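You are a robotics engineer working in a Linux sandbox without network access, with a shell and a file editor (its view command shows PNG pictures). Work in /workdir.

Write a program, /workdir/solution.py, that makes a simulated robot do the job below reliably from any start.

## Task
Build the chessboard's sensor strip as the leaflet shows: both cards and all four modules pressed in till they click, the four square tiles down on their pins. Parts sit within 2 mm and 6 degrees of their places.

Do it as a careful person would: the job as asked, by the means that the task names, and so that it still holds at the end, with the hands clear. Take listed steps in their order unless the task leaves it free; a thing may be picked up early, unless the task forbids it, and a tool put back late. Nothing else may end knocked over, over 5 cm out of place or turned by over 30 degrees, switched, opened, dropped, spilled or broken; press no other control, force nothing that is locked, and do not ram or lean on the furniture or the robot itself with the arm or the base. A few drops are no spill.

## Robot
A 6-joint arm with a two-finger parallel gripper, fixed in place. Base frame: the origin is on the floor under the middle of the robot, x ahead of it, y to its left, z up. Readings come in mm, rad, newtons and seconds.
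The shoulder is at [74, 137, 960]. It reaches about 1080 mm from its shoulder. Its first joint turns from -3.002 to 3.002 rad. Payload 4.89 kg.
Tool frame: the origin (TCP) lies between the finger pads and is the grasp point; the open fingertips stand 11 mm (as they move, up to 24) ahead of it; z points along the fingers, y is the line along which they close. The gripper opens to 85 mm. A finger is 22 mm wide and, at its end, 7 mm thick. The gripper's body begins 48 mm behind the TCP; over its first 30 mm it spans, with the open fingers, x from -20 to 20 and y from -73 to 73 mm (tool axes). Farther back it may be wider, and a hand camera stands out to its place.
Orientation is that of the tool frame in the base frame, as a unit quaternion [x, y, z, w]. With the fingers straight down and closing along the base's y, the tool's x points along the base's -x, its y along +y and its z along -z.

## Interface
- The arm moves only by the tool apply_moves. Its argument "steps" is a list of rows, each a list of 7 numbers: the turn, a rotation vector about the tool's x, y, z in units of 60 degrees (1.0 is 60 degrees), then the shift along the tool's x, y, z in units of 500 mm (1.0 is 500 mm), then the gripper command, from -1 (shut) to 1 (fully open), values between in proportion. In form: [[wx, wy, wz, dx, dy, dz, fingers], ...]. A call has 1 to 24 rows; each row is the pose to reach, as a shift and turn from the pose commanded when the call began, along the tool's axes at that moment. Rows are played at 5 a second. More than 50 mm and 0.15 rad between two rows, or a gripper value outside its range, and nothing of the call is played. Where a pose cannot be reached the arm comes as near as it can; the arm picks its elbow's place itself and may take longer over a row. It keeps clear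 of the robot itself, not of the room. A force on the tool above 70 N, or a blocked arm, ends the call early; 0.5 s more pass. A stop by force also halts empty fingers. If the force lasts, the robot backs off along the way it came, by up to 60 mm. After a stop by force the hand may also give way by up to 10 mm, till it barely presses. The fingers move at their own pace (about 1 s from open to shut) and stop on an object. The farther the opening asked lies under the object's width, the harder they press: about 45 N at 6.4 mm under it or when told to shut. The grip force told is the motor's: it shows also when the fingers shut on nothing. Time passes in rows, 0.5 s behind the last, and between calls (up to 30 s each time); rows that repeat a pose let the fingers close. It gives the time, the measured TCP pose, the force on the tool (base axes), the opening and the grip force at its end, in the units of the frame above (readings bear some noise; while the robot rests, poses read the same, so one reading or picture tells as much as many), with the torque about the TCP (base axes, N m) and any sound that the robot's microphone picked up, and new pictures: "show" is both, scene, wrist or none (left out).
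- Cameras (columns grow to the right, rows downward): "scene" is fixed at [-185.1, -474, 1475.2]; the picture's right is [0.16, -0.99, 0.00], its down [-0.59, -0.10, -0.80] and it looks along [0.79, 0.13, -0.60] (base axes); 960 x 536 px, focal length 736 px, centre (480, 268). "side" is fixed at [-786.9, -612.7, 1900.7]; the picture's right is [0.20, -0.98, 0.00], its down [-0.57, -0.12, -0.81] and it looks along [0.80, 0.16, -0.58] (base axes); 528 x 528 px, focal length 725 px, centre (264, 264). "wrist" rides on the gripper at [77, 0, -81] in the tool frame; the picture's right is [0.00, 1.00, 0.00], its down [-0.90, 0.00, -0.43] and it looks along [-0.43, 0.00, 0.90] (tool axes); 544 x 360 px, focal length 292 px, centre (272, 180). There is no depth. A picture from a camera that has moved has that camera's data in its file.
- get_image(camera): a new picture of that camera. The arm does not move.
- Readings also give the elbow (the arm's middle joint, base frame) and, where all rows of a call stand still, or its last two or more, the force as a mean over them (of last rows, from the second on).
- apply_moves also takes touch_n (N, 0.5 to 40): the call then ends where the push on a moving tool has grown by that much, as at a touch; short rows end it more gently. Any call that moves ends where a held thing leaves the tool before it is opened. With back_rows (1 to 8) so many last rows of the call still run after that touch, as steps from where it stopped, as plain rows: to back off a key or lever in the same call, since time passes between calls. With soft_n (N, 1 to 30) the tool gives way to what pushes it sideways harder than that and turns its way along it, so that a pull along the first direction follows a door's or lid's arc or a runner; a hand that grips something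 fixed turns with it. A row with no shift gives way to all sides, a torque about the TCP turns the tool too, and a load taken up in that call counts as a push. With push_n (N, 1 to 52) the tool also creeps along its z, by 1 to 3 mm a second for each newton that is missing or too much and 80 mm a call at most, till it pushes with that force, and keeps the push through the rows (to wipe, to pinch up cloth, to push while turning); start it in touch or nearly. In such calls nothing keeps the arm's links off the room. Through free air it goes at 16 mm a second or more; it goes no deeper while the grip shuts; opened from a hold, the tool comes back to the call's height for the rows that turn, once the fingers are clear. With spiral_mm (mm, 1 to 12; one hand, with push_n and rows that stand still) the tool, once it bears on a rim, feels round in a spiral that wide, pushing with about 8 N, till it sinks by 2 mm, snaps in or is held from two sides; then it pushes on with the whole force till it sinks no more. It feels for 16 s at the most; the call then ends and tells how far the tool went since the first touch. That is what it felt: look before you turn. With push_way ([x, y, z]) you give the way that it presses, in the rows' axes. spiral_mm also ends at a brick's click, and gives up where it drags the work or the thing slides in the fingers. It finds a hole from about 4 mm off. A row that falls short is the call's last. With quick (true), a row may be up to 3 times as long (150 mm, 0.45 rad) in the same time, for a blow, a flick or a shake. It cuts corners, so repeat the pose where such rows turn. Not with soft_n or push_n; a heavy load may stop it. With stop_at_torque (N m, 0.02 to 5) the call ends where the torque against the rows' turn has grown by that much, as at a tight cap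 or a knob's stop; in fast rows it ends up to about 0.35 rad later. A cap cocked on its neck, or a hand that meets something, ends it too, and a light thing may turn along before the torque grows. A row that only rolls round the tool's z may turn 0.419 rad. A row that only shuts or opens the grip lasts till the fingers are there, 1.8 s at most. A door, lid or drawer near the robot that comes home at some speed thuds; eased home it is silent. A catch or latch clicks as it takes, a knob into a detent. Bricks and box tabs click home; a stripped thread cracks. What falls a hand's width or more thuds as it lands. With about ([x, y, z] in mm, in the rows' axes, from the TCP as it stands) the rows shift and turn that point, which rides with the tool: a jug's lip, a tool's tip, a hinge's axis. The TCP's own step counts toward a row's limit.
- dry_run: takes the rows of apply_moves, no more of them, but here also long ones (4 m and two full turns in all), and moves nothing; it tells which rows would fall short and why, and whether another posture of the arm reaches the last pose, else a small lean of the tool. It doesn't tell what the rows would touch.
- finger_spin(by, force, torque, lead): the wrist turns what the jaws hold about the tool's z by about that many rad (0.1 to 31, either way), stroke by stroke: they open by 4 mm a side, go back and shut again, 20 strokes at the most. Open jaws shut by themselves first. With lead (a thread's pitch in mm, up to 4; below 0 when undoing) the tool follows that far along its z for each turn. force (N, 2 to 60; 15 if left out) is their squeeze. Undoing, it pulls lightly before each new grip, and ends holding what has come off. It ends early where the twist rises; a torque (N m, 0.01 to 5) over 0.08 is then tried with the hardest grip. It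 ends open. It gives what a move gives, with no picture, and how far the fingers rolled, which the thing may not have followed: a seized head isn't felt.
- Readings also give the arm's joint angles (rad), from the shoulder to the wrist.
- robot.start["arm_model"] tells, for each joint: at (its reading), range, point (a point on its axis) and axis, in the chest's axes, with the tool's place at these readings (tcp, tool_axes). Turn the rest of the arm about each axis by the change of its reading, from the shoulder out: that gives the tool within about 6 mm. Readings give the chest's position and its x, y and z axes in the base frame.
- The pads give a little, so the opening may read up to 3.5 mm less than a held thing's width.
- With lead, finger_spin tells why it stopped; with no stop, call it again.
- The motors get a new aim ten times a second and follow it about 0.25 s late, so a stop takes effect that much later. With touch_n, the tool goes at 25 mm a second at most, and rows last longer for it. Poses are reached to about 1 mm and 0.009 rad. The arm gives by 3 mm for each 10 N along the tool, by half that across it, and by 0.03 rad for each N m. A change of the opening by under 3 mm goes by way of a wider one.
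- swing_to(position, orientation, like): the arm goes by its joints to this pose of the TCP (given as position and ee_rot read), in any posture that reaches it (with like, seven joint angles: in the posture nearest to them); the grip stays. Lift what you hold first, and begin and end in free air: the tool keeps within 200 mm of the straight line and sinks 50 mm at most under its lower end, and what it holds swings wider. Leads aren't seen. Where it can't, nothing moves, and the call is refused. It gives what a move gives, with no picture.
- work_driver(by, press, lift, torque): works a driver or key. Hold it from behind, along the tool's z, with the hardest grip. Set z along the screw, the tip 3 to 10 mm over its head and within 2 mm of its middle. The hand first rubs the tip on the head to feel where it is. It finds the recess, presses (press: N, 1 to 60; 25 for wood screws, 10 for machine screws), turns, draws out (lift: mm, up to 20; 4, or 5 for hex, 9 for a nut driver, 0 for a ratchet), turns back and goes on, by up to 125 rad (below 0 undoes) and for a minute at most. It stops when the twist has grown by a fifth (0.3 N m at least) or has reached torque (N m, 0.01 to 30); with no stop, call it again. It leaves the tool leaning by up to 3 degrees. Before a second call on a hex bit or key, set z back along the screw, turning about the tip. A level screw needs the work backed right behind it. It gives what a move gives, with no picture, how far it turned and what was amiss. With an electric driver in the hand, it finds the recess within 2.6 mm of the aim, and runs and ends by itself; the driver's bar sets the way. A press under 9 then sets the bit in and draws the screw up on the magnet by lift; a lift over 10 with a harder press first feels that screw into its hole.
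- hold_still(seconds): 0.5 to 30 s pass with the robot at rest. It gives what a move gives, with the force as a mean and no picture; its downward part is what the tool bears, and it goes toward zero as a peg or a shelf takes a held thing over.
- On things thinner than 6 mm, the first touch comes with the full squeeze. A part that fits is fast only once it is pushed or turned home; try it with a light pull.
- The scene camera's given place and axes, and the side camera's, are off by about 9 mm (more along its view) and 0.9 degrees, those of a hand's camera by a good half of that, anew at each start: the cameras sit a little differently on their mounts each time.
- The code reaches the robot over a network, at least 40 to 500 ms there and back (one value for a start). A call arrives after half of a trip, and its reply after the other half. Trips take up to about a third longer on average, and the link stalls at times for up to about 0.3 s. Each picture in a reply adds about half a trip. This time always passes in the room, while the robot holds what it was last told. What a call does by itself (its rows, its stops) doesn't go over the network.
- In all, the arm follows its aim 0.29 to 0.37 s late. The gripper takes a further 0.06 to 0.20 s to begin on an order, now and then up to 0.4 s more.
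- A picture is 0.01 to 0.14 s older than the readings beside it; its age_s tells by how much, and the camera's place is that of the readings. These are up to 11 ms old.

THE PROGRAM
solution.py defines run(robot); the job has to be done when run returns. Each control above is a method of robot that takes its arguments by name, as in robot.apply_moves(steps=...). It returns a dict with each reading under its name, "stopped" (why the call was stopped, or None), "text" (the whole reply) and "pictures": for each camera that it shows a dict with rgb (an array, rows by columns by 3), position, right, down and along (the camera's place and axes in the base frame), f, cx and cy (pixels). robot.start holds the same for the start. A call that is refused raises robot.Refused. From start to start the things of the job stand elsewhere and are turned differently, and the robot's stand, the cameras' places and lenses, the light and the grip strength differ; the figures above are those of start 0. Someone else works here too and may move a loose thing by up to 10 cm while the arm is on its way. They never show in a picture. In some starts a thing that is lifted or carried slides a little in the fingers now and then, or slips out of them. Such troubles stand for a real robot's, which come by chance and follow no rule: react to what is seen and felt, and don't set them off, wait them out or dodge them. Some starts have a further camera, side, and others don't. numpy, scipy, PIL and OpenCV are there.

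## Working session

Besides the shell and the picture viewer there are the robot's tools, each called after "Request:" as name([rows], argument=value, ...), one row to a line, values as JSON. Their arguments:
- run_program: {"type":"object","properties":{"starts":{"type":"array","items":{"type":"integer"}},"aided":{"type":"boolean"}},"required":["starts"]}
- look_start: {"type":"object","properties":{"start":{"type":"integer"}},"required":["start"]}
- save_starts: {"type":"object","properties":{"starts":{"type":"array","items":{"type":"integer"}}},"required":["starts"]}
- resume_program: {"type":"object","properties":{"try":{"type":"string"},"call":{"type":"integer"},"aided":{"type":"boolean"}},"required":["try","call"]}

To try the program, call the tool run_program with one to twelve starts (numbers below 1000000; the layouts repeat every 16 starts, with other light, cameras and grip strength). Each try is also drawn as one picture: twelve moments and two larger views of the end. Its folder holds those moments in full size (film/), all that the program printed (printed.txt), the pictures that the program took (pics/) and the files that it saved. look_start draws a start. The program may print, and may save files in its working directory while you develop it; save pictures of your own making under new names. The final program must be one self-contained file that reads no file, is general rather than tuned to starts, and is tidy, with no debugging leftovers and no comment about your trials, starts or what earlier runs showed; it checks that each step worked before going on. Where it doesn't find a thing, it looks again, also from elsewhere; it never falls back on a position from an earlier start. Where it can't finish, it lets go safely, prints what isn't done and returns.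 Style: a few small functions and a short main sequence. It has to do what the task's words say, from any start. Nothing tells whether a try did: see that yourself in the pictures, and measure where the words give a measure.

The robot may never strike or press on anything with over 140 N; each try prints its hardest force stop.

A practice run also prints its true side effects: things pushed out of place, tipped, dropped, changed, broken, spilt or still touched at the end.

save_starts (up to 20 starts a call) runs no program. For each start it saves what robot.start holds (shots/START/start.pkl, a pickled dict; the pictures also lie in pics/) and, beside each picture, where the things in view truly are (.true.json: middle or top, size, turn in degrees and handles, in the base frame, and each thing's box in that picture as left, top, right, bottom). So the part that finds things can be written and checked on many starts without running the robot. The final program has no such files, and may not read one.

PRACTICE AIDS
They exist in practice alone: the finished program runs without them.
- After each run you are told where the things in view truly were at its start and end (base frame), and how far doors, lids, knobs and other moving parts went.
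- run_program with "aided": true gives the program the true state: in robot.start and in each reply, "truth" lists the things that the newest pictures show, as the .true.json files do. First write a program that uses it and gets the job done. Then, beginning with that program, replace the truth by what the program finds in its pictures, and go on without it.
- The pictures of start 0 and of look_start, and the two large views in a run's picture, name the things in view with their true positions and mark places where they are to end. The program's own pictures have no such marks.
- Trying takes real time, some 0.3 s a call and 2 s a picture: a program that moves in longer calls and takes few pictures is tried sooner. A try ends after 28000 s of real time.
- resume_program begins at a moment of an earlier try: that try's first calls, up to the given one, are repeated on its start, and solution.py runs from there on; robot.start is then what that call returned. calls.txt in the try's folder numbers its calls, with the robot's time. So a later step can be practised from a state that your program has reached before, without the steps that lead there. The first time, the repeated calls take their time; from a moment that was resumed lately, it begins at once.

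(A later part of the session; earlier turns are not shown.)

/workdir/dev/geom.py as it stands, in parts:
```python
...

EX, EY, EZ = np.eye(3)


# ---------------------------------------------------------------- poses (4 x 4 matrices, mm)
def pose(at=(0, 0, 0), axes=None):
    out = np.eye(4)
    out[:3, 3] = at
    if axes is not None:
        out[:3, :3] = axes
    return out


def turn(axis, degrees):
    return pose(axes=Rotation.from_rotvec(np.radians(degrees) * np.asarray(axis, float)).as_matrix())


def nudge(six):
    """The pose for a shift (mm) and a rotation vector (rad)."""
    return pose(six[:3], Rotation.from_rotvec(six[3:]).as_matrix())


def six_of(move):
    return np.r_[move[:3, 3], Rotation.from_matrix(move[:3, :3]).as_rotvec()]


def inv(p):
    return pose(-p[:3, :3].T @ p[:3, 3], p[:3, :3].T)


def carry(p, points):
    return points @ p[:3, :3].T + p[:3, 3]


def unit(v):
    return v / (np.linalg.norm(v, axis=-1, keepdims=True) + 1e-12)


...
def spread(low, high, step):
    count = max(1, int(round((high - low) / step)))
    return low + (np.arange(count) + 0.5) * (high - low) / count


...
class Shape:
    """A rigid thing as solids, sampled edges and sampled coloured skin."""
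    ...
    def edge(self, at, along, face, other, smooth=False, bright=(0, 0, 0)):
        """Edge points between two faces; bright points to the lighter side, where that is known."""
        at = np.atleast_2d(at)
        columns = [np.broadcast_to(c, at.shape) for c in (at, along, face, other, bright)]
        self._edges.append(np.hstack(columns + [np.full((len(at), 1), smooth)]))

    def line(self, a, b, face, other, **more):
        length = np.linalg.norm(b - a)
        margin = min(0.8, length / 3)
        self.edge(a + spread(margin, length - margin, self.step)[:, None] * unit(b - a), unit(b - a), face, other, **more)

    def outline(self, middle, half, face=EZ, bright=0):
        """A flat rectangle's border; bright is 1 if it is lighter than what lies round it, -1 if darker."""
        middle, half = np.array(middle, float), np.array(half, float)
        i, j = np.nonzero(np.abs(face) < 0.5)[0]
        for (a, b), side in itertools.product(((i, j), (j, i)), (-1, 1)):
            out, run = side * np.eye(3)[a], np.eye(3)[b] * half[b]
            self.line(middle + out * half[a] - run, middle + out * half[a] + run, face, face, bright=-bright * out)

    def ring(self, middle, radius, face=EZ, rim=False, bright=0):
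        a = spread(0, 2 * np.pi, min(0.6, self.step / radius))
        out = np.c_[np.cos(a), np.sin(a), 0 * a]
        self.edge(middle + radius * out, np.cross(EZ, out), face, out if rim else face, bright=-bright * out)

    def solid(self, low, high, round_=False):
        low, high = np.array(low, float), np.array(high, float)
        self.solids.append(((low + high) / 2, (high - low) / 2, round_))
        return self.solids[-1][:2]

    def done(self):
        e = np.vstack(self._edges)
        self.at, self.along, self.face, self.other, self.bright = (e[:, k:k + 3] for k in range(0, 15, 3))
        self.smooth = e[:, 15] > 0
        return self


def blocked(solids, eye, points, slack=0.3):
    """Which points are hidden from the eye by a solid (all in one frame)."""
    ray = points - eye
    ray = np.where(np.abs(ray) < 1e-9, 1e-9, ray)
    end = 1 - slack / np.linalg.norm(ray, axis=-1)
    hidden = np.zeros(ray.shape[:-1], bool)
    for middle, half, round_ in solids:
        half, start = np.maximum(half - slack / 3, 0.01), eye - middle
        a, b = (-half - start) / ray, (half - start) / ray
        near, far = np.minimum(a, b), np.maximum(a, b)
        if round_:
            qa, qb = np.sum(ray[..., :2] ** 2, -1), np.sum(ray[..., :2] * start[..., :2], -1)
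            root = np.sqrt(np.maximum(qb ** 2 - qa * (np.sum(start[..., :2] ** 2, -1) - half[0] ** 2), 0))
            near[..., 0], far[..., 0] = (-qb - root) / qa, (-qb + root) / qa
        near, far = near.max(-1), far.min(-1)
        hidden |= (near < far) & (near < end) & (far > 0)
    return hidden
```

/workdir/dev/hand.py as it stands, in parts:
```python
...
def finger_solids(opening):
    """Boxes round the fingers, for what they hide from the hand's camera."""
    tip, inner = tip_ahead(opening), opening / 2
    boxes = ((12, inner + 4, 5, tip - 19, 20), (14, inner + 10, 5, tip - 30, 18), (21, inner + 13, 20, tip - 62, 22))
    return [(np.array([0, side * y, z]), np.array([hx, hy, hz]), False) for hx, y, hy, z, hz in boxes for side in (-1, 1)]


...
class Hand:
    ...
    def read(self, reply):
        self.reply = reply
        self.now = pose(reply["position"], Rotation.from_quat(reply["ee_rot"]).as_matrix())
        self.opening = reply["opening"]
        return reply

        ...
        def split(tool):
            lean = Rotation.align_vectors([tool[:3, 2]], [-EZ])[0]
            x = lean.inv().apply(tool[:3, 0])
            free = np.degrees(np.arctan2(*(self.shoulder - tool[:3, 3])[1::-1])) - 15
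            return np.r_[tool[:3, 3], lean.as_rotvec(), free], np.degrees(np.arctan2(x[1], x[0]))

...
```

Request:
run_program(starts=[16,17,18,19,20,26,29], aided=true)

```text
start 16: the program ran to its end; ended at 127 s after 34 calls; force stops 0; side effects: none; picture: runs/007_start16/film.png
truly, at the start (base frame, mm): dark square tile middle [804.0, -411.0, 758.0], turned -49.0 degrees; light square tile middle [858.0, -51.0, 754.0], turned 46.0 degrees; dark square tile middle [613.0, -274.0, 759.0], turned 36.0 degrees; light square tile middle [651.0, -176.0, 759.0], turned -28.0 degrees; sensor card middle [507.0, -731.0, 753.0], turned 91.0 degrees; sensor card middle [473.0, -428.0, 764.0], turned -132.0 degrees; processor module middle [512.0, -264.0, 763.0], turned 15.0 degrees; beeper middle [475.0, -614.0, 763.0], turned -64.0 degrees; orange terminal block middle [484.0, -555.0, 764.0], turned 177.0 degrees; green terminal block middle [512.0, -359.0, 764.0], turned -152.0 degrees; sensor kit board middle [620.0, -371.0, 750.0], turned -135.0 degrees; strip carrier middle [652.0, -403.0, 778.0], turned -135.0 degrees; yellow duster middle [358.0, -854.0, 756.0]
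truly, at the end (base frame, mm): dark square tile middle [803.0, -473.0, 745.0], turned -79.0 degrees; light square tile middle [858.0, -51.0, 754.0], turned 46.0 degrees; dark square tile middle [613.0, -274.0, 759.0], turned 36.0 degrees; light square tile middle [651.0, -176.0, 759.0], turned -28.0 degrees; sensor card middle [507.0, -731.0, 753.0], turned 91.0 degrees; sensor card middle [473.0, -428.0, 764.0], turned -132.0 degrees; processor module middle [512.0, -264.0, 763.0], turned 15.0 degrees; beeper middle [475.0, -614.0, 763.0], turned -64.0 degrees; orange terminal block middle [484.0, -555.0, 764.0], turned 177.0 degrees; green terminal block middle [512.0, -359.0, 764.0], turned -152.0 degrees; yellow duster middle [358.0, -854.0, 756.0]; wash dish middle [362.0, -856.0, 753.0], turned -135.0 degrees; red cloth middle [519.0, -1013.0, 754.0]; wash dish middle [519.0, -1013.0, 753.0], turned -135.0 degrees; strip carrier middle [652.0, -403.0, 778.0], turned -135.0 degrees; sensor kit board middle [620.0, -371.0, 750.0], turned -135.0 degrees
10 parts
light square tile (90, 15) [3.1 0.2] [693.  82.] [-0.136, 0.913, 0.0, 1.108, 2.058, 1.831, 1.433]
light square tile (180, 15) [4.7 0.4] [620. -14.] [-0.262, 0.78, 0.0, 1.421, 2.449, 1.504, -0.251]
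dark square tile (90, 15) [4.5 0.3] [711.  55.] [-0.588, 0.953, 0.0, 1.035, 2.133, 1.784, 0.963]
processor module (180, 15) [2.8 0.2] [353. -51.] [-0.904, 0.281, 0.0, 2.257, 2.704, 1.368, -0.885]
green terminal block (180, 15) [3.1 0.1] [414. -58.] [-1.018, 0.38, 0.0, 2.072, 2.59, 1.351, -1.0]
sensor card (180, 15) [3.1 0.4] [440. -65.] [-1.152, 0.415, 0.0, 2.007, 2.532, 1.337, -1.143]
orange terminal block (180, 15) [4.8 0.3] [551. -69.] [-1.222, 0.604, 0.0, 1.679, 2.374, 1.319, -1.213]
orange terminal block (90, 15) [6.3 0.2] [535.  29.] [-1.052, 0.616, 0.0, 1.693, 2.536, 1.698, 0.504]
beeper (90, 15) [2.6 0.2] [576.  25.] [-1.112, 0.684, 0.0, 1.569, 2.485, 1.684, 0.447]
beeper (180, 15) [3.8 0.4] [597. -71.] [-1.262, 0.691, 0.0, 1.518, 2.297, 1.316, -1.251]
sensor card (180, 15) [2.8 0.2] [715. -72.] [-1.26, 0.967, 0.0, 1.018, 2.068, 1.321, -1.251]
sensor card (90, 15) [2.6 0.2] [689.  24.] [-1.145, 0.932, 0.0, 1.127, 2.297, 1.679, 0.412]
[691.  24.] [-1.145, 0.932, 0.0, 1.127, 2.297, 1.679, 0.412]

start 17: the program ran to its end; ended at 115 s after 31 calls; force stops 0; side effects: none; picture: runs/007_start17/film.png
truly, at the start (base frame, mm): dark square tile middle [894.0, -117.0, 759.0], turned 80.0 degrees; light square tile middle [881.0, -238.0, 752.0], turned -74.0 degrees; dark square tile middle [420.0, -259.0, 759.0], turned -89.0 degrees; light square tile middle [595.0, -73.0, 759.0], turned 109.0 degrees; sensor card middle [450.0, -584.0, 764.0], turned 0.0 degrees; sensor card middle [615.0, -465.0, 761.0], turned -57.0 degrees; processor module middle [286.0, -494.0, 763.0], turned -106.0 degrees; beeper middle [645.0, -390.0, 763.0], turned -37.0 degrees; orange terminal block middle [395.0, -378.0, 764.0], turned 86.0 degrees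; green terminal block middle [566.0, -172.0, 764.0], turned 63.0 degrees; strip carrier middle [581.0, -332.0, 778.0], turned -135.0 degrees; sensor kit board middle [549.0, -301.0, 750.0], turned -135.0 degrees; yellow duster middle [288.0, -783.0, 756.0]; wash dish middle [291.0, -785.0, 753.0], turned -135.0 degrees
truly, at the end (base frame, mm): dark square tile middle [894.0, -117.0, 759.0], turned 80.0 degrees; light square tile middle [935.0, -216.0, 745.0], turned -96.0 degrees; dark square tile middle [420.0, -259.0, 759.0], turned -89.0 degrees; light square tile middle [595.0, -73.0, 759.0], turned 109.0 degrees; sensor card middle [450.0, -584.0, 764.0], turned 0.0 degrees; sensor card middle [615.0, -465.0, 761.0], turned -57.0 degrees; processor module middle [286.0, -494.0, 763.0], turned -106.0 degrees; beeper middle [645.0, -390.0, 763.0], turned -37.0 degrees; orange terminal block middle [395.0, -378.0, 764.0], turned 86.0 degrees; green terminal block middle [566.0, -172.0, 764.0], turned 63.0 degrees; yellow duster middle [288.0, -783.0, 756.0]; wash dish middle [291.0, -785.0, 753.0], turned -135.0 degrees; sensor kit board middle [549.0, -301.0, 750.0], turned -135.0 degrees; strip carrier middle [581.0, -332.0, 778.0], turned -135.0 degrees
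10 parts
no view beeper
no view beeper
no view beeper
[368.  11.] [-1.365, 0.332, 0.0, 2.211, 2.801, 1.62, 0.199]

start 18: the program ran to its end; ended at 117 s after 34 calls; force stops 0; side effects: none; picture: runs/007_start18/film.png
truly, at the start (base frame, mm): dark square tile middle [520.0, -189.0, 759.0], turned -46.0 degrees; light square tile middle [546.0, -37.0, 759.0], turned -16.0 degrees; dark square tile middle [728.0, -146.0, 759.0], turned -154.0 degrees; light square tile middle [793.0, -32.0, 759.0], turned -153.0 degrees; sensor card middle [156.0, -372.0, 751.0], turned -159.0 degrees; sensor card middle [216.0, -317.0, 749.0], turned 42.0 degrees; processor module middle [313.0, -378.0, 763.0], turned -54.0 degrees; beeper middle [393.0, -255.0, 763.0], turned -89.0 degrees; orange terminal block middle [212.0, -458.0, 764.0], turned -66.0 degrees; green terminal block middle [345.0, -161.0, 748.0], turned 158.0 degrees; sensor kit board middle [514.0, -265.0, 750.0], turned -135.0 degrees; strip carrier middle [546.0, -297.0, 778.0], turned -135.0 degrees
truly, at the end (base frame, mm): dark square tile middle [520.0, -189.0, 759.0], turned -46.0 degrees; light square tile middle [546.0, -37.0, 759.0], turned -16.0 degrees; dark square tile middle [728.0, -146.0, 759.0], turned -154.0 degrees; light square tile middle [793.0, -32.0, 759.0], turned -153.0 degrees; sensor card middle [156.0, -372.0, 751.0], turned -159.0 degrees; sensor card middle [216.0, -317.0, 749.0], turned 42.0 degrees; processor module middle [313.0, -378.0, 763.0], turned -54.0 degrees; beeper middle [393.0, -255.0, 763.0], turned -89.0 degrees; orange terminal block middle [212.0, -458.0, 764.0], turned -66.0 degrees; green terminal block middle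 [345.0, -161.0, 748.0], turned 158.0 degrees; yellow duster middle [252.0, -748.0, 756.0]; wash dish middle [256.0, -750.0, 753.0], turned -135.0 degrees; sensor kit board middle [514.0, -265.0, 750.0], turned -135.0 degrees; strip carrier middle [546.0, -297.0, 778.0], turned -135.0 degrees
10 parts
light square tile (90, 15) [2.9 0.2] [630.  83.] [-0.124, 0.756, 0.0, 1.389, 2.176, 1.829, 1.445]
light square tile (180, 15) [4.5 0.3] [554. -14.] [-0.253, 0.663, 0.0, 1.639, 2.552, 1.508, -0.241]
dark square tile (90, 15) [3.8 0.3] [566.  72.] [-0.307, 0.635, 0.0, 1.62, 2.337, 1.824, 1.255]
light square tile (90, 15) [4.3 0.2] [381.  78.] [-0.204, 0.319, 0.0, 2.166, 2.538, 1.827, 1.36]
light square tile (180, 15) [4.2 0.3] [304. -23.] [-0.424, 0.222, 0.0, 2.396, 2.855, 1.461, -0.407]
dark square tile (90, 15) [4.7 0.3] [366.  59.] [-0.538, 0.312, 0.0, 2.204, 2.646, 1.794, 1.023]
green terminal block (70, 15) [4.3 0.1] [211.  69.] [-0.705, 0.026, 0.0, 2.635, 2.756, 1.817, 1.203]
green terminal block (200, 5) [3.6 0.2] [207. -78.] [-0.998, -0.084, 0.0, 2.637, 2.574, 1.491, -1.349]
beeper (90, 15) [3.6 0.1] [270.  40.] [-0.867, 0.136, 0.0, 2.475, 2.812, 1.738, 0.684]
processor module (180, 15) [3.3 0.3] [313. -83.] [-1.461, 0.155, 0.0, 2.368, 2.555, 1.312, -1.461]
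sensor card (180, 15) [2.6 0.3] [ 220. -100.] [-1.733, -0.026, 0.0, 2.602, 2.538, 1.312, -1.733]
sensor card (90, 5) [3.2 0.4] [225.   4.] [-1.508, 0.017, 0.0, 2.587, 2.688, 1.571, 0.059]
sensor card (180, 15) [41.9 15.4] [ 267. -108.] [-1.852, -0.077, 0.0, 2.463, 2.36, 1.358, -1.588]
[305.   2.] [-1.529, 0.211, 0.0, 2.382, 2.85, 1.58, 0.042]

start 19: the program ran to its end; ended at 133 s after 35 calls; force stops 0; side effects: none; picture: runs/007_start19/film.png
truly, at the start (base frame, mm): dark square tile middle [673.0, -192.0, 759.0], turned -56.0 degrees; light square tile middle [751.0, -554.0, 753.0], turned -44.0 degrees; dark square tile middle [815.0, -235.0, 759.0], turned -170.0 degrees; light square tile middle [622.0, -293.0, 759.0], turned -83.0 degrees; sensor card middle [576.0, -742.0, 750.0], turned 37.0 degrees; sensor card middle [320.0, -552.0, 764.0], turned -29.0 degrees; processor module middle [429.0, -397.0, 758.0], turned -44.0 degrees; beeper middle [391.0, -589.0, 763.0], turned -98.0 degrees; orange terminal block middle [370.0, -692.0, 748.0], turned -8.0 degrees; green terminal block middle [463.0, -330.0, 750.0], turned -119.0 degrees
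truly, at the end (base frame, mm): dark square tile middle [673.0, -192.0, 759.0], turned -56.0 degrees; light square tile middle [751.0, -554.0, 753.0], turned -44.0 degrees; dark square tile middle [815.0, -235.0, 759.0], turned -170.0 degrees; light square tile middle [622.0, -293.0, 759.0], turned -83.0 degrees; sensor card middle [576.0, -742.0, 750.0], turned 37.0 degrees; sensor card middle [320.0, -552.0, 764.0], turned -29.0 degrees; processor module middle [429.0, -397.0, 758.0], turned -44.0 degrees; beeper middle [391.0, -589.0, 763.0], turned -98.0 degrees; orange terminal block middle [308.0, -650.0, 748.0], turned -8.0 degrees; green terminal block middle [463.0, -330.0, 750.0], turned -119.0 degrees; yellow duster middle [394.0, -890.0, 756.0]; wash dish middle [397.0, -891.0, 753.0], turned -135.0 degrees; sensor kit board middle [655.0, -407.0, 750.0], turned -135.0 degrees; strip carrier middle [687.0, -438.0, 778.0], turned -135.0 degrees; red cloth middle [554.0, -1048.0, 754.0]; wash dish middle [554.0, -1048.0, 753.0], turned -135.0 degrees
10 parts
green terminal block (90, 15) [2.9 0.4] [367.  40.] [-0.845, 0.36, 0.0, 2.208, 2.765, 1.751, 0.705]
sensor card (180, 15) [2.9 0.4] [758. -67.] [-1.189, 1.101, 0.0, 0.766, 1.972, 1.33, -1.178]
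beeper (90, 15) [2.8 0.2] [506.  19.] [-1.222, 0.56, 0.0, 1.803, 2.611, 1.656, 0.339]
beeper (0, 36) [2.8 0.2] [668. 126.] [-1.042, 0.901, 0.0, 1.243, 1.794, 2.103, 2.194]
beeper (155, 26) [3.7 0.3] [466. -54.] [-1.419, 0.621, 0.0, 1.925, 2.812, 1.201, -0.935]
orange terminal block (90, 15) [4.3 0.3] [585.  15.] [-1.297, 0.721, 0.0, 1.548, 2.522, 1.648, 0.264]
[585.  15.] [-1.297, 0.721, 0.0, 1.548, 2.522, 1.648, 0.264]

start 20: the program ran to its end; ended at 118 s after 34 calls; force stops 0; side effects: none; picture: runs/007_start20/film.png
truly, at the start (base frame, mm): dark square tile middle [1006.0, -141.0, 757.0], turned 163.0 degrees; light square tile middle [818.0, -94.0, 759.0], turned -26.0 degrees; dark square tile middle [608.0, -145.0, 755.0], turned -60.0 degrees; light square tile middle [702.0, -63.0, 757.0], turned 160.0 degrees; sensor card middle [557.0, -288.0, 764.0], turned -170.0 degrees; sensor card middle [329.0, -507.0, 764.0], turned -17.0 degrees; processor module middle [467.0, -674.0, 763.0], turned -175.0 degrees; beeper middle [637.0, -247.0, 763.0], turned -69.0 degrees; orange terminal block middle [450.0, -287.0, 748.0], turned 11.0 degrees; green terminal block middle [525.0, -404.0, 764.0], turned 96.0 degrees
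truly, at the end (base frame, mm): dark square tile middle [1006.0, -141.0, 757.0], turned 163.0 degrees; light square tile middle [818.0, -94.0, 759.0], turned -26.0 degrees; dark square tile middle [608.0, -145.0, 755.0], turned -60.0 degrees; light square tile middle [702.0, -63.0, 757.0], turned 160.0 degrees; sensor card middle [557.0, -288.0, 764.0], turned -170.0 degrees; sensor card middle [329.0, -507.0, 764.0], turned -17.0 degrees; processor module middle [467.0, -674.0, 763.0], turned -175.0 degrees; beeper middle [637.0, -247.0, 763.0], turned -69.0 degrees; orange terminal block middle [450.0, -287.0, 748.0], turned 11.0 degrees; green terminal block middle [525.0, -404.0, 764.0], turned 96.0 degrees; yellow duster middle [394.0, -819.0, 756.0]; wash dish middle [397.0, -820.0, 753.0], turned -135.0 degrees; red cloth middle [554.0, -977.0, 754.0]; wash dish middle [554.0, -977.0, 753.0], turned -135.0 degrees; strip carrier middle [687.0, -368.0, 778.0], turned -135.0 degrees; sensor kit board middle [655.0, -336.0, 750.0], turned -135.0 degrees
10 parts
dark square tile (130, 15) [5.7 0.4] [798.  35.] [-0.246, 1.251, 0.0, 0.473, 1.941, 1.719, 0.606]
dark square tile (180, 15) [3.7 0.3] [779. -17.] [-0.311, 1.185, 0.0, 0.602, 2.04, 1.492, -0.297]
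light square tile (90, 15) [2.5 0.6] [653.  78.] [-0.206, 0.812, 0.0, 1.281, 2.147, 1.82, 1.351]
light square tile (180, 15) [2.7 0.1] [464. -19.] [-0.344, 0.508, 0.0, 1.932, 2.686, 1.484, -0.332]
dark square tile (180, 15) [2.6 0.1] [386. -32.] [-0.571, 0.382, 0.0, 2.154, 2.758, 1.431, -0.553]
dark square tile (90, 15) [3.  0.3] [445.  68.] [-0.375, 0.435, 0.0, 1.995, 2.527, 1.815, 1.178]
beeper (200, 26) [3.4 0.3] [428. -64.] [-0.815, 0.557, 0.0, 2.033, 2.779, 1.155, -1.121]
beeper (85, 36) [3.7 0.4] [484.  71.] [-0.363, 0.686, 0.0, 1.89, 2.773, 2.173, 1.225]
sensor card (180, 15) [2.9 0.2] [404. -48.] [-0.866, 0.377, 0.0, 2.107, 2.655, 1.37, -0.85]
orange terminal block (180, 15) [2.8 0.3] [315. -60.] [-1.061, 0.251, 0.0, 2.354, 2.738, 1.346, -1.047]
sensor card (180, 15) [4.4 0.3] [438. -83.] [-1.457, 0.403, 0.0, 2.016, 2.452, 1.309, -1.454]
[618.  23.] [-1.157, 0.763, 0.0, 1.426, 2.435, 1.679, 0.407]

start 26: the program ran to its end; ended at 116 s after 34 calls; force stops 0; side effects: none; picture: runs/007_start26/film.png
truly, at the start (base frame, mm): dark square tile middle [980.0, -248.0, 755.0], turned -54.0 degrees; light square tile middle [808.0, -483.0, 756.0], turned 135.0 degrees; dark square tile middle [879.0, -412.0, 757.0], turned -158.0 degrees; light square tile middle [715.0, -183.0, 759.0], turned -35.0 degrees; sensor card middle [519.0, -771.0, 761.0], turned -68.0 degrees; sensor card middle [309.0, -694.0, 753.0], turned -92.0 degrees; processor module middle [543.0, -431.0, 763.0], turned -169.0 degrees; beeper middle [470.0, -348.0, 749.0], turned -41.0 degrees; orange terminal block middle [622.0, -655.0, 764.0], turned -28.0 degrees; green terminal block middle [589.0, -264.0, 764.0], turned 48.0 degrees
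truly, at the end (base frame, mm): dark square tile middle [980.0, -248.0, 755.0], turned -54.0 degrees; light square tile middle [808.0, -483.0, 756.0], turned 135.0 degrees; dark square tile middle [966.0, -413.0, 745.0], turned -142.0 degrees; light square tile middle [715.0, -183.0, 759.0], turned -35.0 degrees; sensor card middle [519.0, -771.0, 761.0], turned -68.0 degrees; sensor card middle [309.0, -694.0, 753.0], turned -92.0 degrees; processor module middle [543.0, -431.0, 763.0], turned -169.0 degrees; beeper middle [470.0, -348.0, 749.0], turned -41.0 degrees; orange terminal block middle [622.0, -655.0, 764.0], turned -28.0 degrees; green terminal block middle [589.0, -264.0, 764.0], turned 48.0 degrees; yellow duster middle [358.0, -925.0, 756.0]; wash dish middle [362.0, -926.0, 753.0], turned -135.0 degrees; sensor kit board middle [620.0, -442.0, 750.0], turned -135.0 degrees; strip carrier middle [652.0, -474.0, 778.0], turned -135.0 degrees
10 parts
dark square tile (120, 15) [5.6 0.3] [797.  39.] [-0.356, 1.29, 0.0, 0.396, 1.89, 1.733, 0.67]
light square tile (180, 15) [2.9 0.1] [502. -29.] [-0.531, 0.559, 0.0, 1.815, 2.601, 1.438, -0.515]
light square tile (90, 15) [3.5 0.2] [558.  68.] [-0.37, 0.637, 0.0, 1.642, 2.374, 1.812, 1.192]
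dark square tile (90, 15) [3.6 0.3] [781.  58.] [-0.543, 1.173, 0.0, 0.597, 1.908, 1.798, 1.016]
dark square tile (180, 15) [2.9 0.2] [746. -37.] [-0.661, 1.068, 0.0, 0.84, 2.115, 1.414, -0.646]
light square tile (180, 15) [3.8 0.2] [724. -44.] [-0.789, 1.004, 0.0, 0.963, 2.152, 1.384, -0.771]
light square tile (90, 15) [4.  0.1] [747.  51.] [-0.656, 1.058, 0.0, 0.838, 2.056, 1.777, 0.899]
green terminal block (90, 15) [2.8 0.2] [456.  56.] [-0.588, 0.449, 0.0, 1.958, 2.553, 1.785, 0.967]
green terminal block (180, 15) [2.9 0.4] [419. -44.] [-0.778, 0.403, 0.0, 2.068, 2.665, 1.389, -0.764]
beeper (180, 15) [5.5 0.3] [373. -61.] [-1.089, 0.333, 0.0, 2.211, 2.669, 1.337, -1.077]
beeper (90, 15) [4.1 0.5] [383.  40.] [-0.867, 0.387, 0.0, 2.164, 2.756, 1.733, 0.691]
beeper (135, 16) [3.4 0.3] [339. -11.] [-0.983, 0.454, 0.0, 2.281, 3.007, 1.515, -0.194]
beeper (180, 16) [2.7 0.4] [361. -62.] [-1.105, 0.436, 0.0, 2.234, 2.805, 1.325, -1.089]
processor module (180, 15) [3.3 0.2] [488. -59.] [-1.037, 0.51, 0.0, 1.866, 2.51, 1.347, -1.025]
orange terminal block (180, 15) [3.1 0.2] [712. -62.] [-1.1, 0.946, 0.0, 1.031, 2.098, 1.339, -1.089]
orange terminal block (90, 15) [3.6 0.2] [704.  34.] [-0.969, 0.946, 0.0, 1.052, 2.215, 1.721, 0.59]
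sensor card (180, 15) [3.3 0.1] [610. -87.] [-1.515, 0.719, 0.0, 1.471, 2.208, 1.309, -1.513]
sensor card (90, 15) [3.1 0.5] [561.  10.] [-1.391, 0.682, 0.0, 1.621, 2.564, 1.609, 0.176]
[563.  10.] [-1.391, 0.682, 0.0, 1.621, 2.564, 1.609, 0.176]

start 29: the program ran to its end; ended at 113 s after 34 calls; force stops 0; side effects: none; picture: runs/007_start29/film.png
truly, at the start (base frame, mm): dark square tile middle [906.0, -146.0, 759.0], turned 66.0 degrees; light square tile middle [616.0, -74.0, 755.0], turned 135.0 degrees; dark square tile middle [791.0, -146.0, 759.0], turned 53.0 degrees; light square tile middle [532.0, -250.0, 759.0], turned 180.0 degrees; sensor card middle [282.0, -374.0, 749.0], turned -154.0 degrees; sensor card middle [210.0, -454.0, 750.0], turned -143.0 degrees; processor module middle [585.0, -591.0, 749.0], turned -59.0 degrees; beeper middle [430.0, -700.0, 763.0], turned -161.0 degrees; orange terminal block middle [379.0, -443.0, 764.0], turned -74.0 degrees; green terminal block middle [571.0, -155.0, 764.0], turned -64.0 degrees; sensor kit board middle [585.0, -336.0, 750.0], turned -135.0 degrees; strip carrier middle [617.0, -368.0, 778.0], turned -135.0 degrees
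truly, at the end (base frame, mm): dark square tile middle [906.0, -146.0, 759.0], turned 66.0 degrees; light square tile middle [616.0, -74.0, 755.0], turned 135.0 degrees; dark square tile middle [791.0, -146.0, 759.0], turned 53.0 degrees; light square tile middle [532.0, -250.0, 759.0], turned 180.0 degrees; sensor card middle [282.0, -374.0, 749.0], turned -154.0 degrees; sensor card middle [210.0, -454.0, 750.0], turned -143.0 degrees; processor module middle [585.0, -591.0, 749.0], turned -59.0 degrees; beeper middle [430.0, -700.0, 763.0], turned -161.0 degrees; orange terminal block middle [379.0, -443.0, 764.0], turned -74.0 degrees; green terminal block middle [571.0, -155.0, 764.0], turned -64.0 degrees; yellow duster middle [323.0, -819.0, 756.0]; wash dish middle [327.0, -820.0, 753.0], turned -135.0 degrees; red cloth middle [484.0, -977.0, 754.0]; wash dish middle [483.0, -977.0, 753.0], turned -135.0 degrees; strip carrier middle [617.0, -368.0, 778.0], turned -135.0 degrees; sensor kit board middle [585.0, -336.0, 750.0], turned -135.0 degrees
10 parts
light square tile (90, 15) [3.1 0.1] [449.  76.] [-0.246, 0.442, 0.0, 1.976, 2.482, 1.826, 1.316]
green terminal block (90, 15) [3.2 0.3] [411.  65.] [-0.414, 0.368, 0.0, 2.082, 2.56, 1.81, 1.147]
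light square tile (90, 15) [3.1 0.2] [396.  53.] [-0.628, 0.368, 0.0, 2.131, 2.651, 1.784, 0.925]
light square tile (180, 15) [2.6 0.2] [361. -48.] [-0.845, 0.307, 0.0, 2.225, 2.705, 1.379, -0.829]
processor module (180, 15) [3.3 0.2] [636. -62.] [-1.105, 0.799, 0.0, 1.358, 2.276, 1.34, -1.091]
processor module (90, 15) [2.6 0.3] [630.  34.] [-0.958, 0.81, 0.0, 1.379, 2.409, 1.723, 0.593]
orange terminal block (90, 15) [2.7 0.2] [380.  24.] [-1.138, 0.337, 0.0, 2.18, 2.758, 1.679, 0.424]
sensor card (90, 15) [3.7 0.2] [259.  15.] [-1.306, 0.197, 0.0, 2.496, 2.946, 1.637, 0.255]
sensor card (180, 15) [3.3 0.1] [353. -98.] [-1.695, 0.265, 0.0, 2.244, 2.477, 1.311, -1.7]
beeper (180, 15) [3.4 0.1] [655. -77.] [-1.351, 0.803, 0.0, 1.288, 2.149, 1.314, -1.342]
[619. -84.] [-1.475, 0.874, 0.0, 1.424, 2.363, 0.946, -1.461]
```

```bash
cd /workdir
python3 - <<'E'
s=open('dev/geom.py').read()
old=s[s.index('    def solid(self'):s.index('def blocked(')]
new='''    def solid(self, low, high, round_=False):
        low, high = np.array(low, float), np.array(high, float)
        self.solids.append(((low + high) / 2, (high - low) / 2, round_))
        return self.solids[-1][:2]

    def skin(self, at, face, area, paint):
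        self._skin.append(np.c_[at, np.broadcast_to(face, at.shape), np.full((len(at), 2), (area / len(at), PAINTS.index(paint)))])

    def box(self, low, high, paint, sides=None):
        middle, half = self.solid(low, high)
        axes = np.eye(3)
        for k, i, j in ((0, 1, 2), (1, 2, 0), (2, 0, 1)):
            for a, b in itertools.product((-1, 1), repeat=2):
                mid = middle + a * half[i] * axes[i] + b * half[j] * axes[j]
                self.line(mid - half[k] * axes[k], mid + half[k] * axes[k], a * axes[i], b * axes[j])
            steps = [spread(-half[n], half[n], 1.5 * self.step) for n in (i, j)]
            grid = np.array([a * axes[i] + b * axes[j] for a, b in itertools.product(*steps)])
            for side in (-1, 1):
                colour = sides if sides and k < 2 else paint
                self.skin(middle + side * half[k] * axes[k] + grid, side * axes[k], 4 * half[i] * half[j], colour)

    def drum(self, x, y, radius, low, high, paint):
        self.solid((x - radius, y - radius, low), (x + radius, y + radius, high), True)
        grid = np.array(list(itertools.product(spread(-radius, radius, 1.5 * self.step), repeat=2)))
        grid = grid[np.hypot(*grid.T) < radius] + (x, y)
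        for z, face in ((low, -EZ), (high, EZ)):
            self.ring(np.array([x, y, z]), radius, face, rim=True)
            self.skin(np.c_[grid, np.full(len(grid), z)], face, np.pi * radius ** 2, paint)
        for a in np.arange(0, 360, 10):
            before, out, after = (turn(EZ, a + d)[:3, 0] for d in (-5, 0, 5))
            foot = np.array([x, y, low]) + radius * out
            self.line(foot, foot + (high - low) * EZ, before, after, smooth=True)
            self.skin(foot + np.outer(spread(0, high - low, 3 * self.step), EZ), out, radius * (high - low) / 5.7, paint)

    def done(self):
        e = np.vstack(self._edges)
        self.at, self.along, self.face, self.other, self.bright = (e[:, k:k + 3] for k in range(0, 15, 3))
        self.smooth = e[:, 15] > 0
        if self._skin:
            s = np.vstack(self._skin)
            self.spots, self.normals, self.areas, self.paints = s[:, :3], s[:, 3:6], s[:, 6], s[:, 7].astype(int)
        return self


'''
s=s.replace(old,new).replace("EX, EY, EZ = np.eye(3)\n",'EX, EY, EZ = np.eye(3)\nPAINTS = ("red", "blue", "green", "orange", "brown", "cream", "black", "any")\n')
open('dev/geom.py','w').write(s)
E
cat > dev/things.py <<'E'
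# ---------------------------------------------------------------- the kit
# A part's origin is the middle of its foot, z points up, x runs along its contact blade.
# The carrier's origin is the middle of its underside, x runs from the posts to the module sockets.

BLADE = 6.0
RIM, POST_TOP, PIN_TOP = 23.4, 39.3, 48.0
SOCKETS = ((-122.5, 0, 23.3), (-14.5, 0, 23.3), (92, 22, 22.3), (148, 22, 10.3), (90, -28, 13.3), (146, -28, 18.3))
POSTS = [(-149.5 + 54 * k, y) for k in range(4) for y in (-19.5, 19.5)]


def carrier_shape():
    s = Shape(3.0)
    s.solid((-180, -50, 0), (180, 50, 14.8))
    s.outline((0, 0, 15), (176, 46, 0), bright=-1)
    for x, y, half in SOCKETS:
        s.solid((x - half, y - 5.3, 14), (x + half, y + 5.3, RIM))
        s.outline((x, y, RIM), (half + 0.1, 5.4, 0), bright=1)
        s.outline((x, y, RIM), (half - 3.15, 2.15, 0), bright=-1)
    for x, y in POSTS:
        s.solid((x - 6, y - 6, 14), (x + 6, y + 6, POST_TOP), True)
        s.solid((x - 2.5, y - 2.5, POST_TOP), (x + 2.5, y + 2.5, PIN_TOP), True)
    return s.done()


def plug(blade):
    s = Shape()
    s.box((-blade, -2, 0), (blade, 2, BLADE), "black", "any")
    return s


def card_shape(d):
    s = plug(20)
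    s.box((-40, -10, BLADE), (40, 10, d['a']), "black")
    s.box((-40, -10, d['a']), (40, 10, d['b']), "red")
    s.box((-d['c'], -d['d'], d['b']), (d['c'], d['d'], d['e']), "black")
    for x in (-d['f'], d['f']):
        s.ring(np.array([x, 0, d['g']]), d['h'])
    return s.done()
E
cat > dev/vision.py <<'E'
# ---------------------------------------------------------------- fitting shapes to pictures

class View:
    """One picture with its camera; mount is the hand camera's offset from its given place."""

    def __init__(self, reply, name="wrist", mount=np.eye(4)):
        p = reply["pictures"][name]
        self.rgb, self.focal, self.middle = p["rgb"].astype(np.float32), p["f"], np.array([p["cx"], p["cy"]]) - 0.5
        self.given = pose(p["position"], Rotation.from_matrix(np.array([p["right"], p["down"], p["along"]]).T).as_matrix())
        self.camera = self.given @ mount
        self.tool = pose(reply["position"], Rotation.from_quat(reply["ee_rot"]).as_matrix())
        self.fingers = [(self.tool, solid) for solid in finger_solids(reply["opening"])]
        self.size = np.array(self.rgb.shape[1::-1])
        self._maps = None

    def pixels(self, local):
        """Pixels of points in the camera's frame."""
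        return self.middle + self.focal * local[..., :2] / np.maximum(local[..., 2:], 1)

    def project(self, points):
        return self.pixels(carry(inv(self.camera), points))

    def on_level(self, pixels, z):
        """Where the rays through these pixels meet the height z."""
        rays = np.c_[(np.atleast_2d(pixels) - self.middle) / self.focal, np.ones(len(np.atleast_2d(pixels)))]
        rays = rays @ self.camera[:3, :3].T
        return self.camera[:3, 3] + rays * ((z - self.camera[2, 3]) / np.minimum(rays[:, 2:], -0.05))

    def shows(self, points, hiders=(), border=4):
        """Which points lie in the picture, hidden neither by the fingers nor by the hiders."""
        at = self.project(points)
        seen = np.all((at > border) & (at < self.size - 1 - border), -1)
        for place, solid in self.fingers + list(hiders):
            back = inv(place)
            seen &= ~blocked([solid], carry(back, self.camera[:3, 3]), carry(back, points))
        return seen

    def colours(self, pixels):
        grid = pixels.reshape(len(pixels), -1, 2).astype(np.float32)
        taken = cv2.remap(self.rgb, grid[..., 0], grid[..., 1], cv2.INTER_CUBIC, borderMode=cv2.BORDER_REPLICATE)
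        return taken.reshape(*pixels.shape[:-1], 3)


def solids_at(shape, place):
    return [(place, solid) for solid in shape.solids]


def facing_edges(shape, eye):
    """Which edge points of a shape an eye in the shape's frame sees."""
    toward = unit(eye - shape.at)
    a, b = np.sum(toward * shape.face, 1), np.sum(toward * shape.other, 1)
    seen = np.where(shape.smooth, a * b < 0, np.maximum(a, b) > 0.12)
    seen[seen] = ~blocked(shape.solids, eye, shape.at[seen])
    return seen


def find_edges(view, shape, place, reach, hiders=()):
    """For each visible edge point: the point, the picture's edge within reach pixels, its normal and its strength."""
    seen = facing_edges(shape, carry(inv(place), view.camera[:3, 3]))
    seen[seen] = view.shows(carry(place, shape.at[seen]), hiders, reach + 3)
    points = shape.at[seen]
    if not len(points):
        return points, np.zeros((0, 2)), np.zeros((0, 2)), np.zeros(0)
    at = view.project(carry(place, points))
    along = unit(view.project(carry(place, points + 0.1 * shape.along[seen])) - at)
    normal = np.c_[-along[:, 1], along[:, 0]]
    lighter = np.sign(np.sum((view.project(carry(place, points + 0.1 * shape.bright[seen])) - at) * normal, 1))[:, None]
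    steps = np.arange(-reach - 1.5, reach + 1.6, 0.5)
    across = at[:, None] + steps[:, None] * normal[:, None]
    profile = sum(view.colours(across + k * along[:, None]) for k in (-1, 0, 1)) / 3
    change, steps = profile[:, 3:] - profile[:, :-3], (steps[3:] + steps[:-3]) / 2
    size = np.where(lighter == 0, np.linalg.norm(change, axis=2), np.maximum(change.sum(2) * lighter, 0) / 1.73)
    peaks = (size[:, 1:-1] >= size[:, :-2]) & (size[:, 1:-1] > size[:, 2:])
    rows = np.arange(len(at))
    best = 1 + np.argmax(peaks * np.sqrt(size[:, 1:-1]) * np.exp(-(steps[1:-1] / reach) ** 2), 1)
    before, top, after = (size[rows, best + k] for k in (-1, 0, 1))
    offset = steps[best] + 0.25 * np.clip((before - after) / (before - 2 * top + after - 1e-6), -1, 1)
    strength = peaks[rows, best - 1] * np.clip((top - 4) / (6 + 0.15 * profile[rows, best + 1].mean(1)), 0, 1)
    return points, at + offset[:, None] * normal, normal, strength


def adjust(views, shape, place_in, sigmas, reaches, hiders=()):
    """Fit numbers (0 give or take sigmas) so that the shape at place_in(view, numbers) meets the pictures' edges.

    Gives the numbers and, for each view, the share of the shape's edge points that found an edge."""
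    sigmas = np.asarray(sigmas, float)
    x, shares = np.zeros(len(sigmas)), []
    for reach in reaches:
        found = [find_edges(v, shape, place_in(v, x * sigmas), reach, hiders) for v in views]
        strength = np.concatenate([f[3] for f in found])

        def misses(y):
            return [np.sum((v.project(carry(place_in(v, y * sigmas), points)) - at) * normal, 1)
                    for v, (points, at, normal, _) in zip(views, found)]

        miss = np.concatenate(misses(x))
        slopes = np.stack([np.concatenate(misses(x + 1e-3 * e)) - miss for e in np.eye(len(x))], 1) / 1e-3
        change = np.zeros(len(x))
        for width in (reach, reach / 2, reach / 3, reach / 4):
            weight = strength / (1 + ((miss + slopes @ change) / width) ** 2) ** 2 / (0.5 * reach) ** 2
            change = np.linalg.solve((slopes.T * weight) @ slopes + np.eye(len(x)), -(slopes.T * weight) @ miss - x)
        x = x + change
        shares = [np.sum(f[3] * np.exp(-(m / 0.8) ** 2)) / max(len(m), 20) for f, m in zip(found, misses(x))]
    return x * sigmas, np.array(shares)


def refine(views, shape, place, shift=5.0, degrees=8.0, reaches=(3, 3, 2, 2, 1.5), hiders=()):
    """The pose near place that fits the edges best; shift and degrees say how far off it may be, per axis."""
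    sigmas = np.r_[np.broadcast_to(shift, 3), np.radians(np.broadcast_to(degrees, 3))]
    six, shares = adjust(views, shape, lambda view, x: place @ nudge(x), sigmas, reaches, hiders)
    return place @ nudge(six), shares


def calibrate(views, shape, place):
    """The hand camera's offset and the carrier's level pose, from views taken with the hand turned differently."""
    def place_in(view, x):
        return view.camera @ inv(view.given @ nudge(x[6:])) @ place @ nudge(x[:6])

    own = [refine([v], shape, place, 8, (2, 2, 3), (12, 12, 8, 8, 5, 3, 2))[0] for v in views]
    sigmas = np.array([10, 10, 10, 0.002, 0.002, 0.05, 6, 6, 6, 0.02, 0.02, 0.02])
    corners = np.array([(x, y, 15.0) for x in (-150, 150) for y in (-45, 45)])

    def apart(x):
        return np.concatenate([(carry(place_in(v, x * sigmas), corners) - carry(p, corners)).ravel() for v, p in zip(views, own)] + [0.3 * x])

    first = least_squares(apart, np.zeros(12), loss="soft_l1").x * sigmas
    more, shares = adjust(views, shape, lambda view, x: place_in(view, first + x), sigmas, (3, 2, 2, 1.5))
    return nudge((first + more)[6:]), place @ nudge((first + more)[:6]), shares
E
cat > dev/lib.py <<'E'
import pickle,glob,sys,time,os
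_D='/workdir/dev/'
for _f in ['geom','hand','things','vision','find','plan','job']:
    if os.path.exists(_D+_f+'.py'): exec(compile(open(_D+_f+'.py').read(),_D+_f+'.py','exec'))
from show import sheet,rectify
np.set_printoptions(suppress=True,linewidth=200,precision=2)
LOGS={int(f.split('start')[1].split('/')[0]):f for f in glob.glob('/workdir/runs/00[67]_start*/log.pkl')}
def load(s): return pickle.load(open(LOGS[s],'rb'))
def truth_of(L,name):
    for t,r in L:
        for q in r['truth']:
            if q['name']==name: return q
def overlay(v,items,k=3,crop=None,dots=True):
    im=cv2.resize(v.rgb,None,fx=k,fy=k,interpolation=cv2.INTER_CUBIC).clip(0,255)
    im=(255*(im/255)**0.7).astype(np.uint8)
    for shape,P in items:
        if not dots: break
        seen=facing_edges(shape,carry(inv(P),v.camera[:3,3]))
        for p in v.project(carry(P,shape.at[seen])): cv2.circle(im,tuple(int(round(x)) for x in (p+.5)*k-.5),1 if k>2 else 0,(255,0,255),-1)
    if crop:
        c=(v.project(carry(items[0][1],np.array([0,0,10.])))*k).astype(int); im=cv2.getRectSubPix(im,(crop[0]*k,crop[1]*k),(float(c[0]),float(c[1])))
    return im[::-1,::-1].copy()
E
cd dev; cat > t1.py <<'E'
from lib import *
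sh=carrier_shape(); out={}
for s in sorted(LOGS):
    L=load(s); c=truth_of(L,'strip carrier'); P=pose((*c['centre'][:2],754))@turn(EZ,c['yaw'])
    vs=[View(r) for t,r in L if t=='cal']; t0=time.time()
    H,C,shr=calibrate(vs,sh,P@nudge(np.array([4,-4,5,0,0,.01])))
    print(s,six_of(H)*[1,1,1,57,57,57],six_of(inv(P)@C)*[1,1,1,57,57,57],shr,round(time.time()-t0,1), six_of(inv(vs[0].tool)@vs[0].given@H)[:3])
    out[s]=(H,C)
pickle.dump(out,open('cal.pkl','wb'))
L=load(18)
for t,r in L:
    if 'card' in t: print(r['text'].split('elbow')[1][:400].replace('\n',' | '))
E
python3 t1.py
```

```text
5 [ 0.01 -1.94 -9.74 -0.05  0.03 -0.16] [ 0.51  0.65 -0.1   0.23  0.02 -0.02] [0.92 0.85 0.84 0.88] 0.7 [ 82.65   0.75 -89.84]
7 [ 1.75 -1.32 -0.34 -0.02  0.12  0.54] [ 0.48  0.42 -0.5   0.33  0.05 -0.14] [0.93 0.81 0.88 0.89] 0.6 [ 77.7    2.13 -81.53]
16 [ 3.98  4.08  3.32  0.15  0.04 -0.05] [-0.44  0.07 -0.09  0.1   0.11 -0.07] [0.86 0.79 0.87 0.86] 0.7 [ 72.17   4.27 -80.65]
17 [-0.95 -0.29 -5.42  0.4  -0.08  0.09] [ 0.31  0.62  0.25  0.24  0.04 -0.02] [0.91 0.8  0.93 0.92] 0.9 [ 78.76  -0.75 -86.69]
18 [-5.68 -5.6  10.07 -0.15  0.76  0.4 ] [-0.34 -0.32 -0.29  0.21  0.07 -0.02] [0.91 0.86 0.86 0.88] 0.8 [ 77.94  -5.93 -70.56]
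19 [ 1.58  0.49 14.67  0.42  0.21  0.33] [ 0.31  0.04  0.29  0.19  0.03 -0.05] [0.85 0.8  0.81 0.85] 1.0 [ 70.29   1.13 -68.82]
20 [-0.7  -1.04  7.39  0.11 -0.14  0.08] [-0.66  0.39  0.81  0.34 -0.03  0.08] [0.92 0.83 0.89 0.89] 1.0 [ 75.05  -0.33 -74.45]
26 [ 6.01 -3.03 -3.91 -0.43  0.65  0.32] [-0.3   0.21  0.1   0.25 -0.07  0.04] [0.91 0.83 0.82 0.86] 1.0 [ 81.36   6.63 -83.89]
29 [-7.57  1.92  2.74  0.06  0.19  0.09] [ 0.13  0.17  0.09  0.29 -0.02 -0.06] [0.89 0.84 0.85 0.84] 1.0 [ 73.89  -6.91 -80.29]
: [68.6, 11.2, 1386.3] | joints allow a turn about the tool's z of: [4.712, -1.222] | chest position: [-0.2, -0.0, 960.0] | chest axes: [[1.0, 0.0, 0.0], [0.0, 1.0, 0.0], [0.0, 0.0, 1.0]]
: [67.1, -7.3, 1383.6] | joints allow a turn about the tool's z of: [2.967, -2.967] | chest position: [-0.2, -0.0, 960.0] | chest axes: [[1.0, 0.0, 0.0], [0.0, 1.0, 0.0], [0.0, 0.0, 1.0]]
: [68.2, -37.3, 1384.0] | joints allow a turn about the tool's z of: [2.618, -3.316] | chest position: [-0.2, -0.0, 960.0] | chest axes: [[1.0, 0.0, 0.0], [0.0, 1.0, 0.0], [0.0, 0.0, 1.0]]
: [77.4, 30.4, 1383.7] | out of reach, approached as far as the arm can: row 15 (row 15: the arm would meet the robot's body; short by 2.0 mm and 0.14 rad) | joints allow a turn about the tool's z of: [4.538, -1.396] | chest position: [-0.2, -0.0, 960.0] | chest axes: [[1.0, 0.0, 0.0], [0.0, 1.0, 0.0], [0.0, 0.0, 1.0]]
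```

```bash
cd /workdir/dev; python3 - <<'E'
s=open('things.py').read()
s=s.replace('''    s.solid((-180, -50, 0), (180, 50, 14.8))
    s.outline((0, 0, 15), (176, 46, 0), bright=-1)
''','''    s.solid((-180, -50, 0), (180, 50, PCB0))
    for out, run in ((EX * 176, EY * 46), (EY * 46, EX * 176)):
        for side, (z, face) in itertools.product((out, -out), ((PCB0, -EZ), (PCB1, EZ))):
            s.line(side - run + z * EZ, side + run + z * EZ, face, unit(side), smooth=True, bright=unit(side))
''').replace("BLADE = 6.0","BLADE = 6.0\nPCB0, PCB1 = 14.0, 15.4")
s=s[:s.index('def plug')]
open('things.py','w').write(s)
E
cat > t2.py <<'E'
from lib import *
import lib
data={}
for s in sorted(LOGS):
    L=load(s); c=truth_of(L,'strip carrier'); data[s]=(pose((*c['centre'][:2],754))@turn(EZ,c['yaw']),[View(r) for t,r in L if t=='cal'])
for a,b,rim in ((14,15.4,23.4),(14,15.6,23.6),(14,15,23),(14,16,24),(13.6,15.2,23.6),(14,15.6,23.),(14.4,15.,23.)):
    lib.PCB0,lib.PCB1,lib.RIM=a,b,rim; sh=carrier_shape(); o=[]
    for s,(P,vs) in data.items():
        H,C,shr=calibrate(vs,sh,P); o.append(np.r_[six_of(inv(P)@C)*[1,1,1,57,57,57],shr.mean()*100])
    print(a,b,rim,np.mean(o,0),np.std(o,0))
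E
python3 t2.py
```

```text
14 15.4 23.4 [ 0.    0.23  0.29 -0.04  0.03 -0.05 87.93] [0.45 0.29 0.41 0.08 0.03 0.07 1.28]
14 15.6 23.6 [ 0.02  0.23  0.19 -0.08  0.03 -0.05 87.45] [0.46 0.29 0.4  0.08 0.03 0.07 1.26]
14 15 23 [-0.01  0.23  0.51  0.04  0.03 -0.05 88.32] [0.44 0.29 0.41 0.07 0.03 0.07 1.33]
14 16 24 [ 0.05  0.23 -0.06 -0.13  0.02 -0.04 85.85] [0.48 0.29 0.42 0.09 0.03 0.08 1.36]
13.6 15.2 23.6 [ 0.01  0.24  0.45 -0.05  0.07 -0.04 84.66] [0.45 0.29 0.45 0.1  0.07 0.08 1.92]
14 15.6 23.0 [-0.01  0.22  0.18 -0.08  0.02 -0.09 86.55] [0.47 0.29 0.44 0.07 0.04 0.08 0.82]
14.4 15.0 23.0 [-0.01  0.24  0.33  0.12  0.03 -0.05 87.72] [0.43 0.29 0.42 0.07 0.03 0.07 1.31]
```

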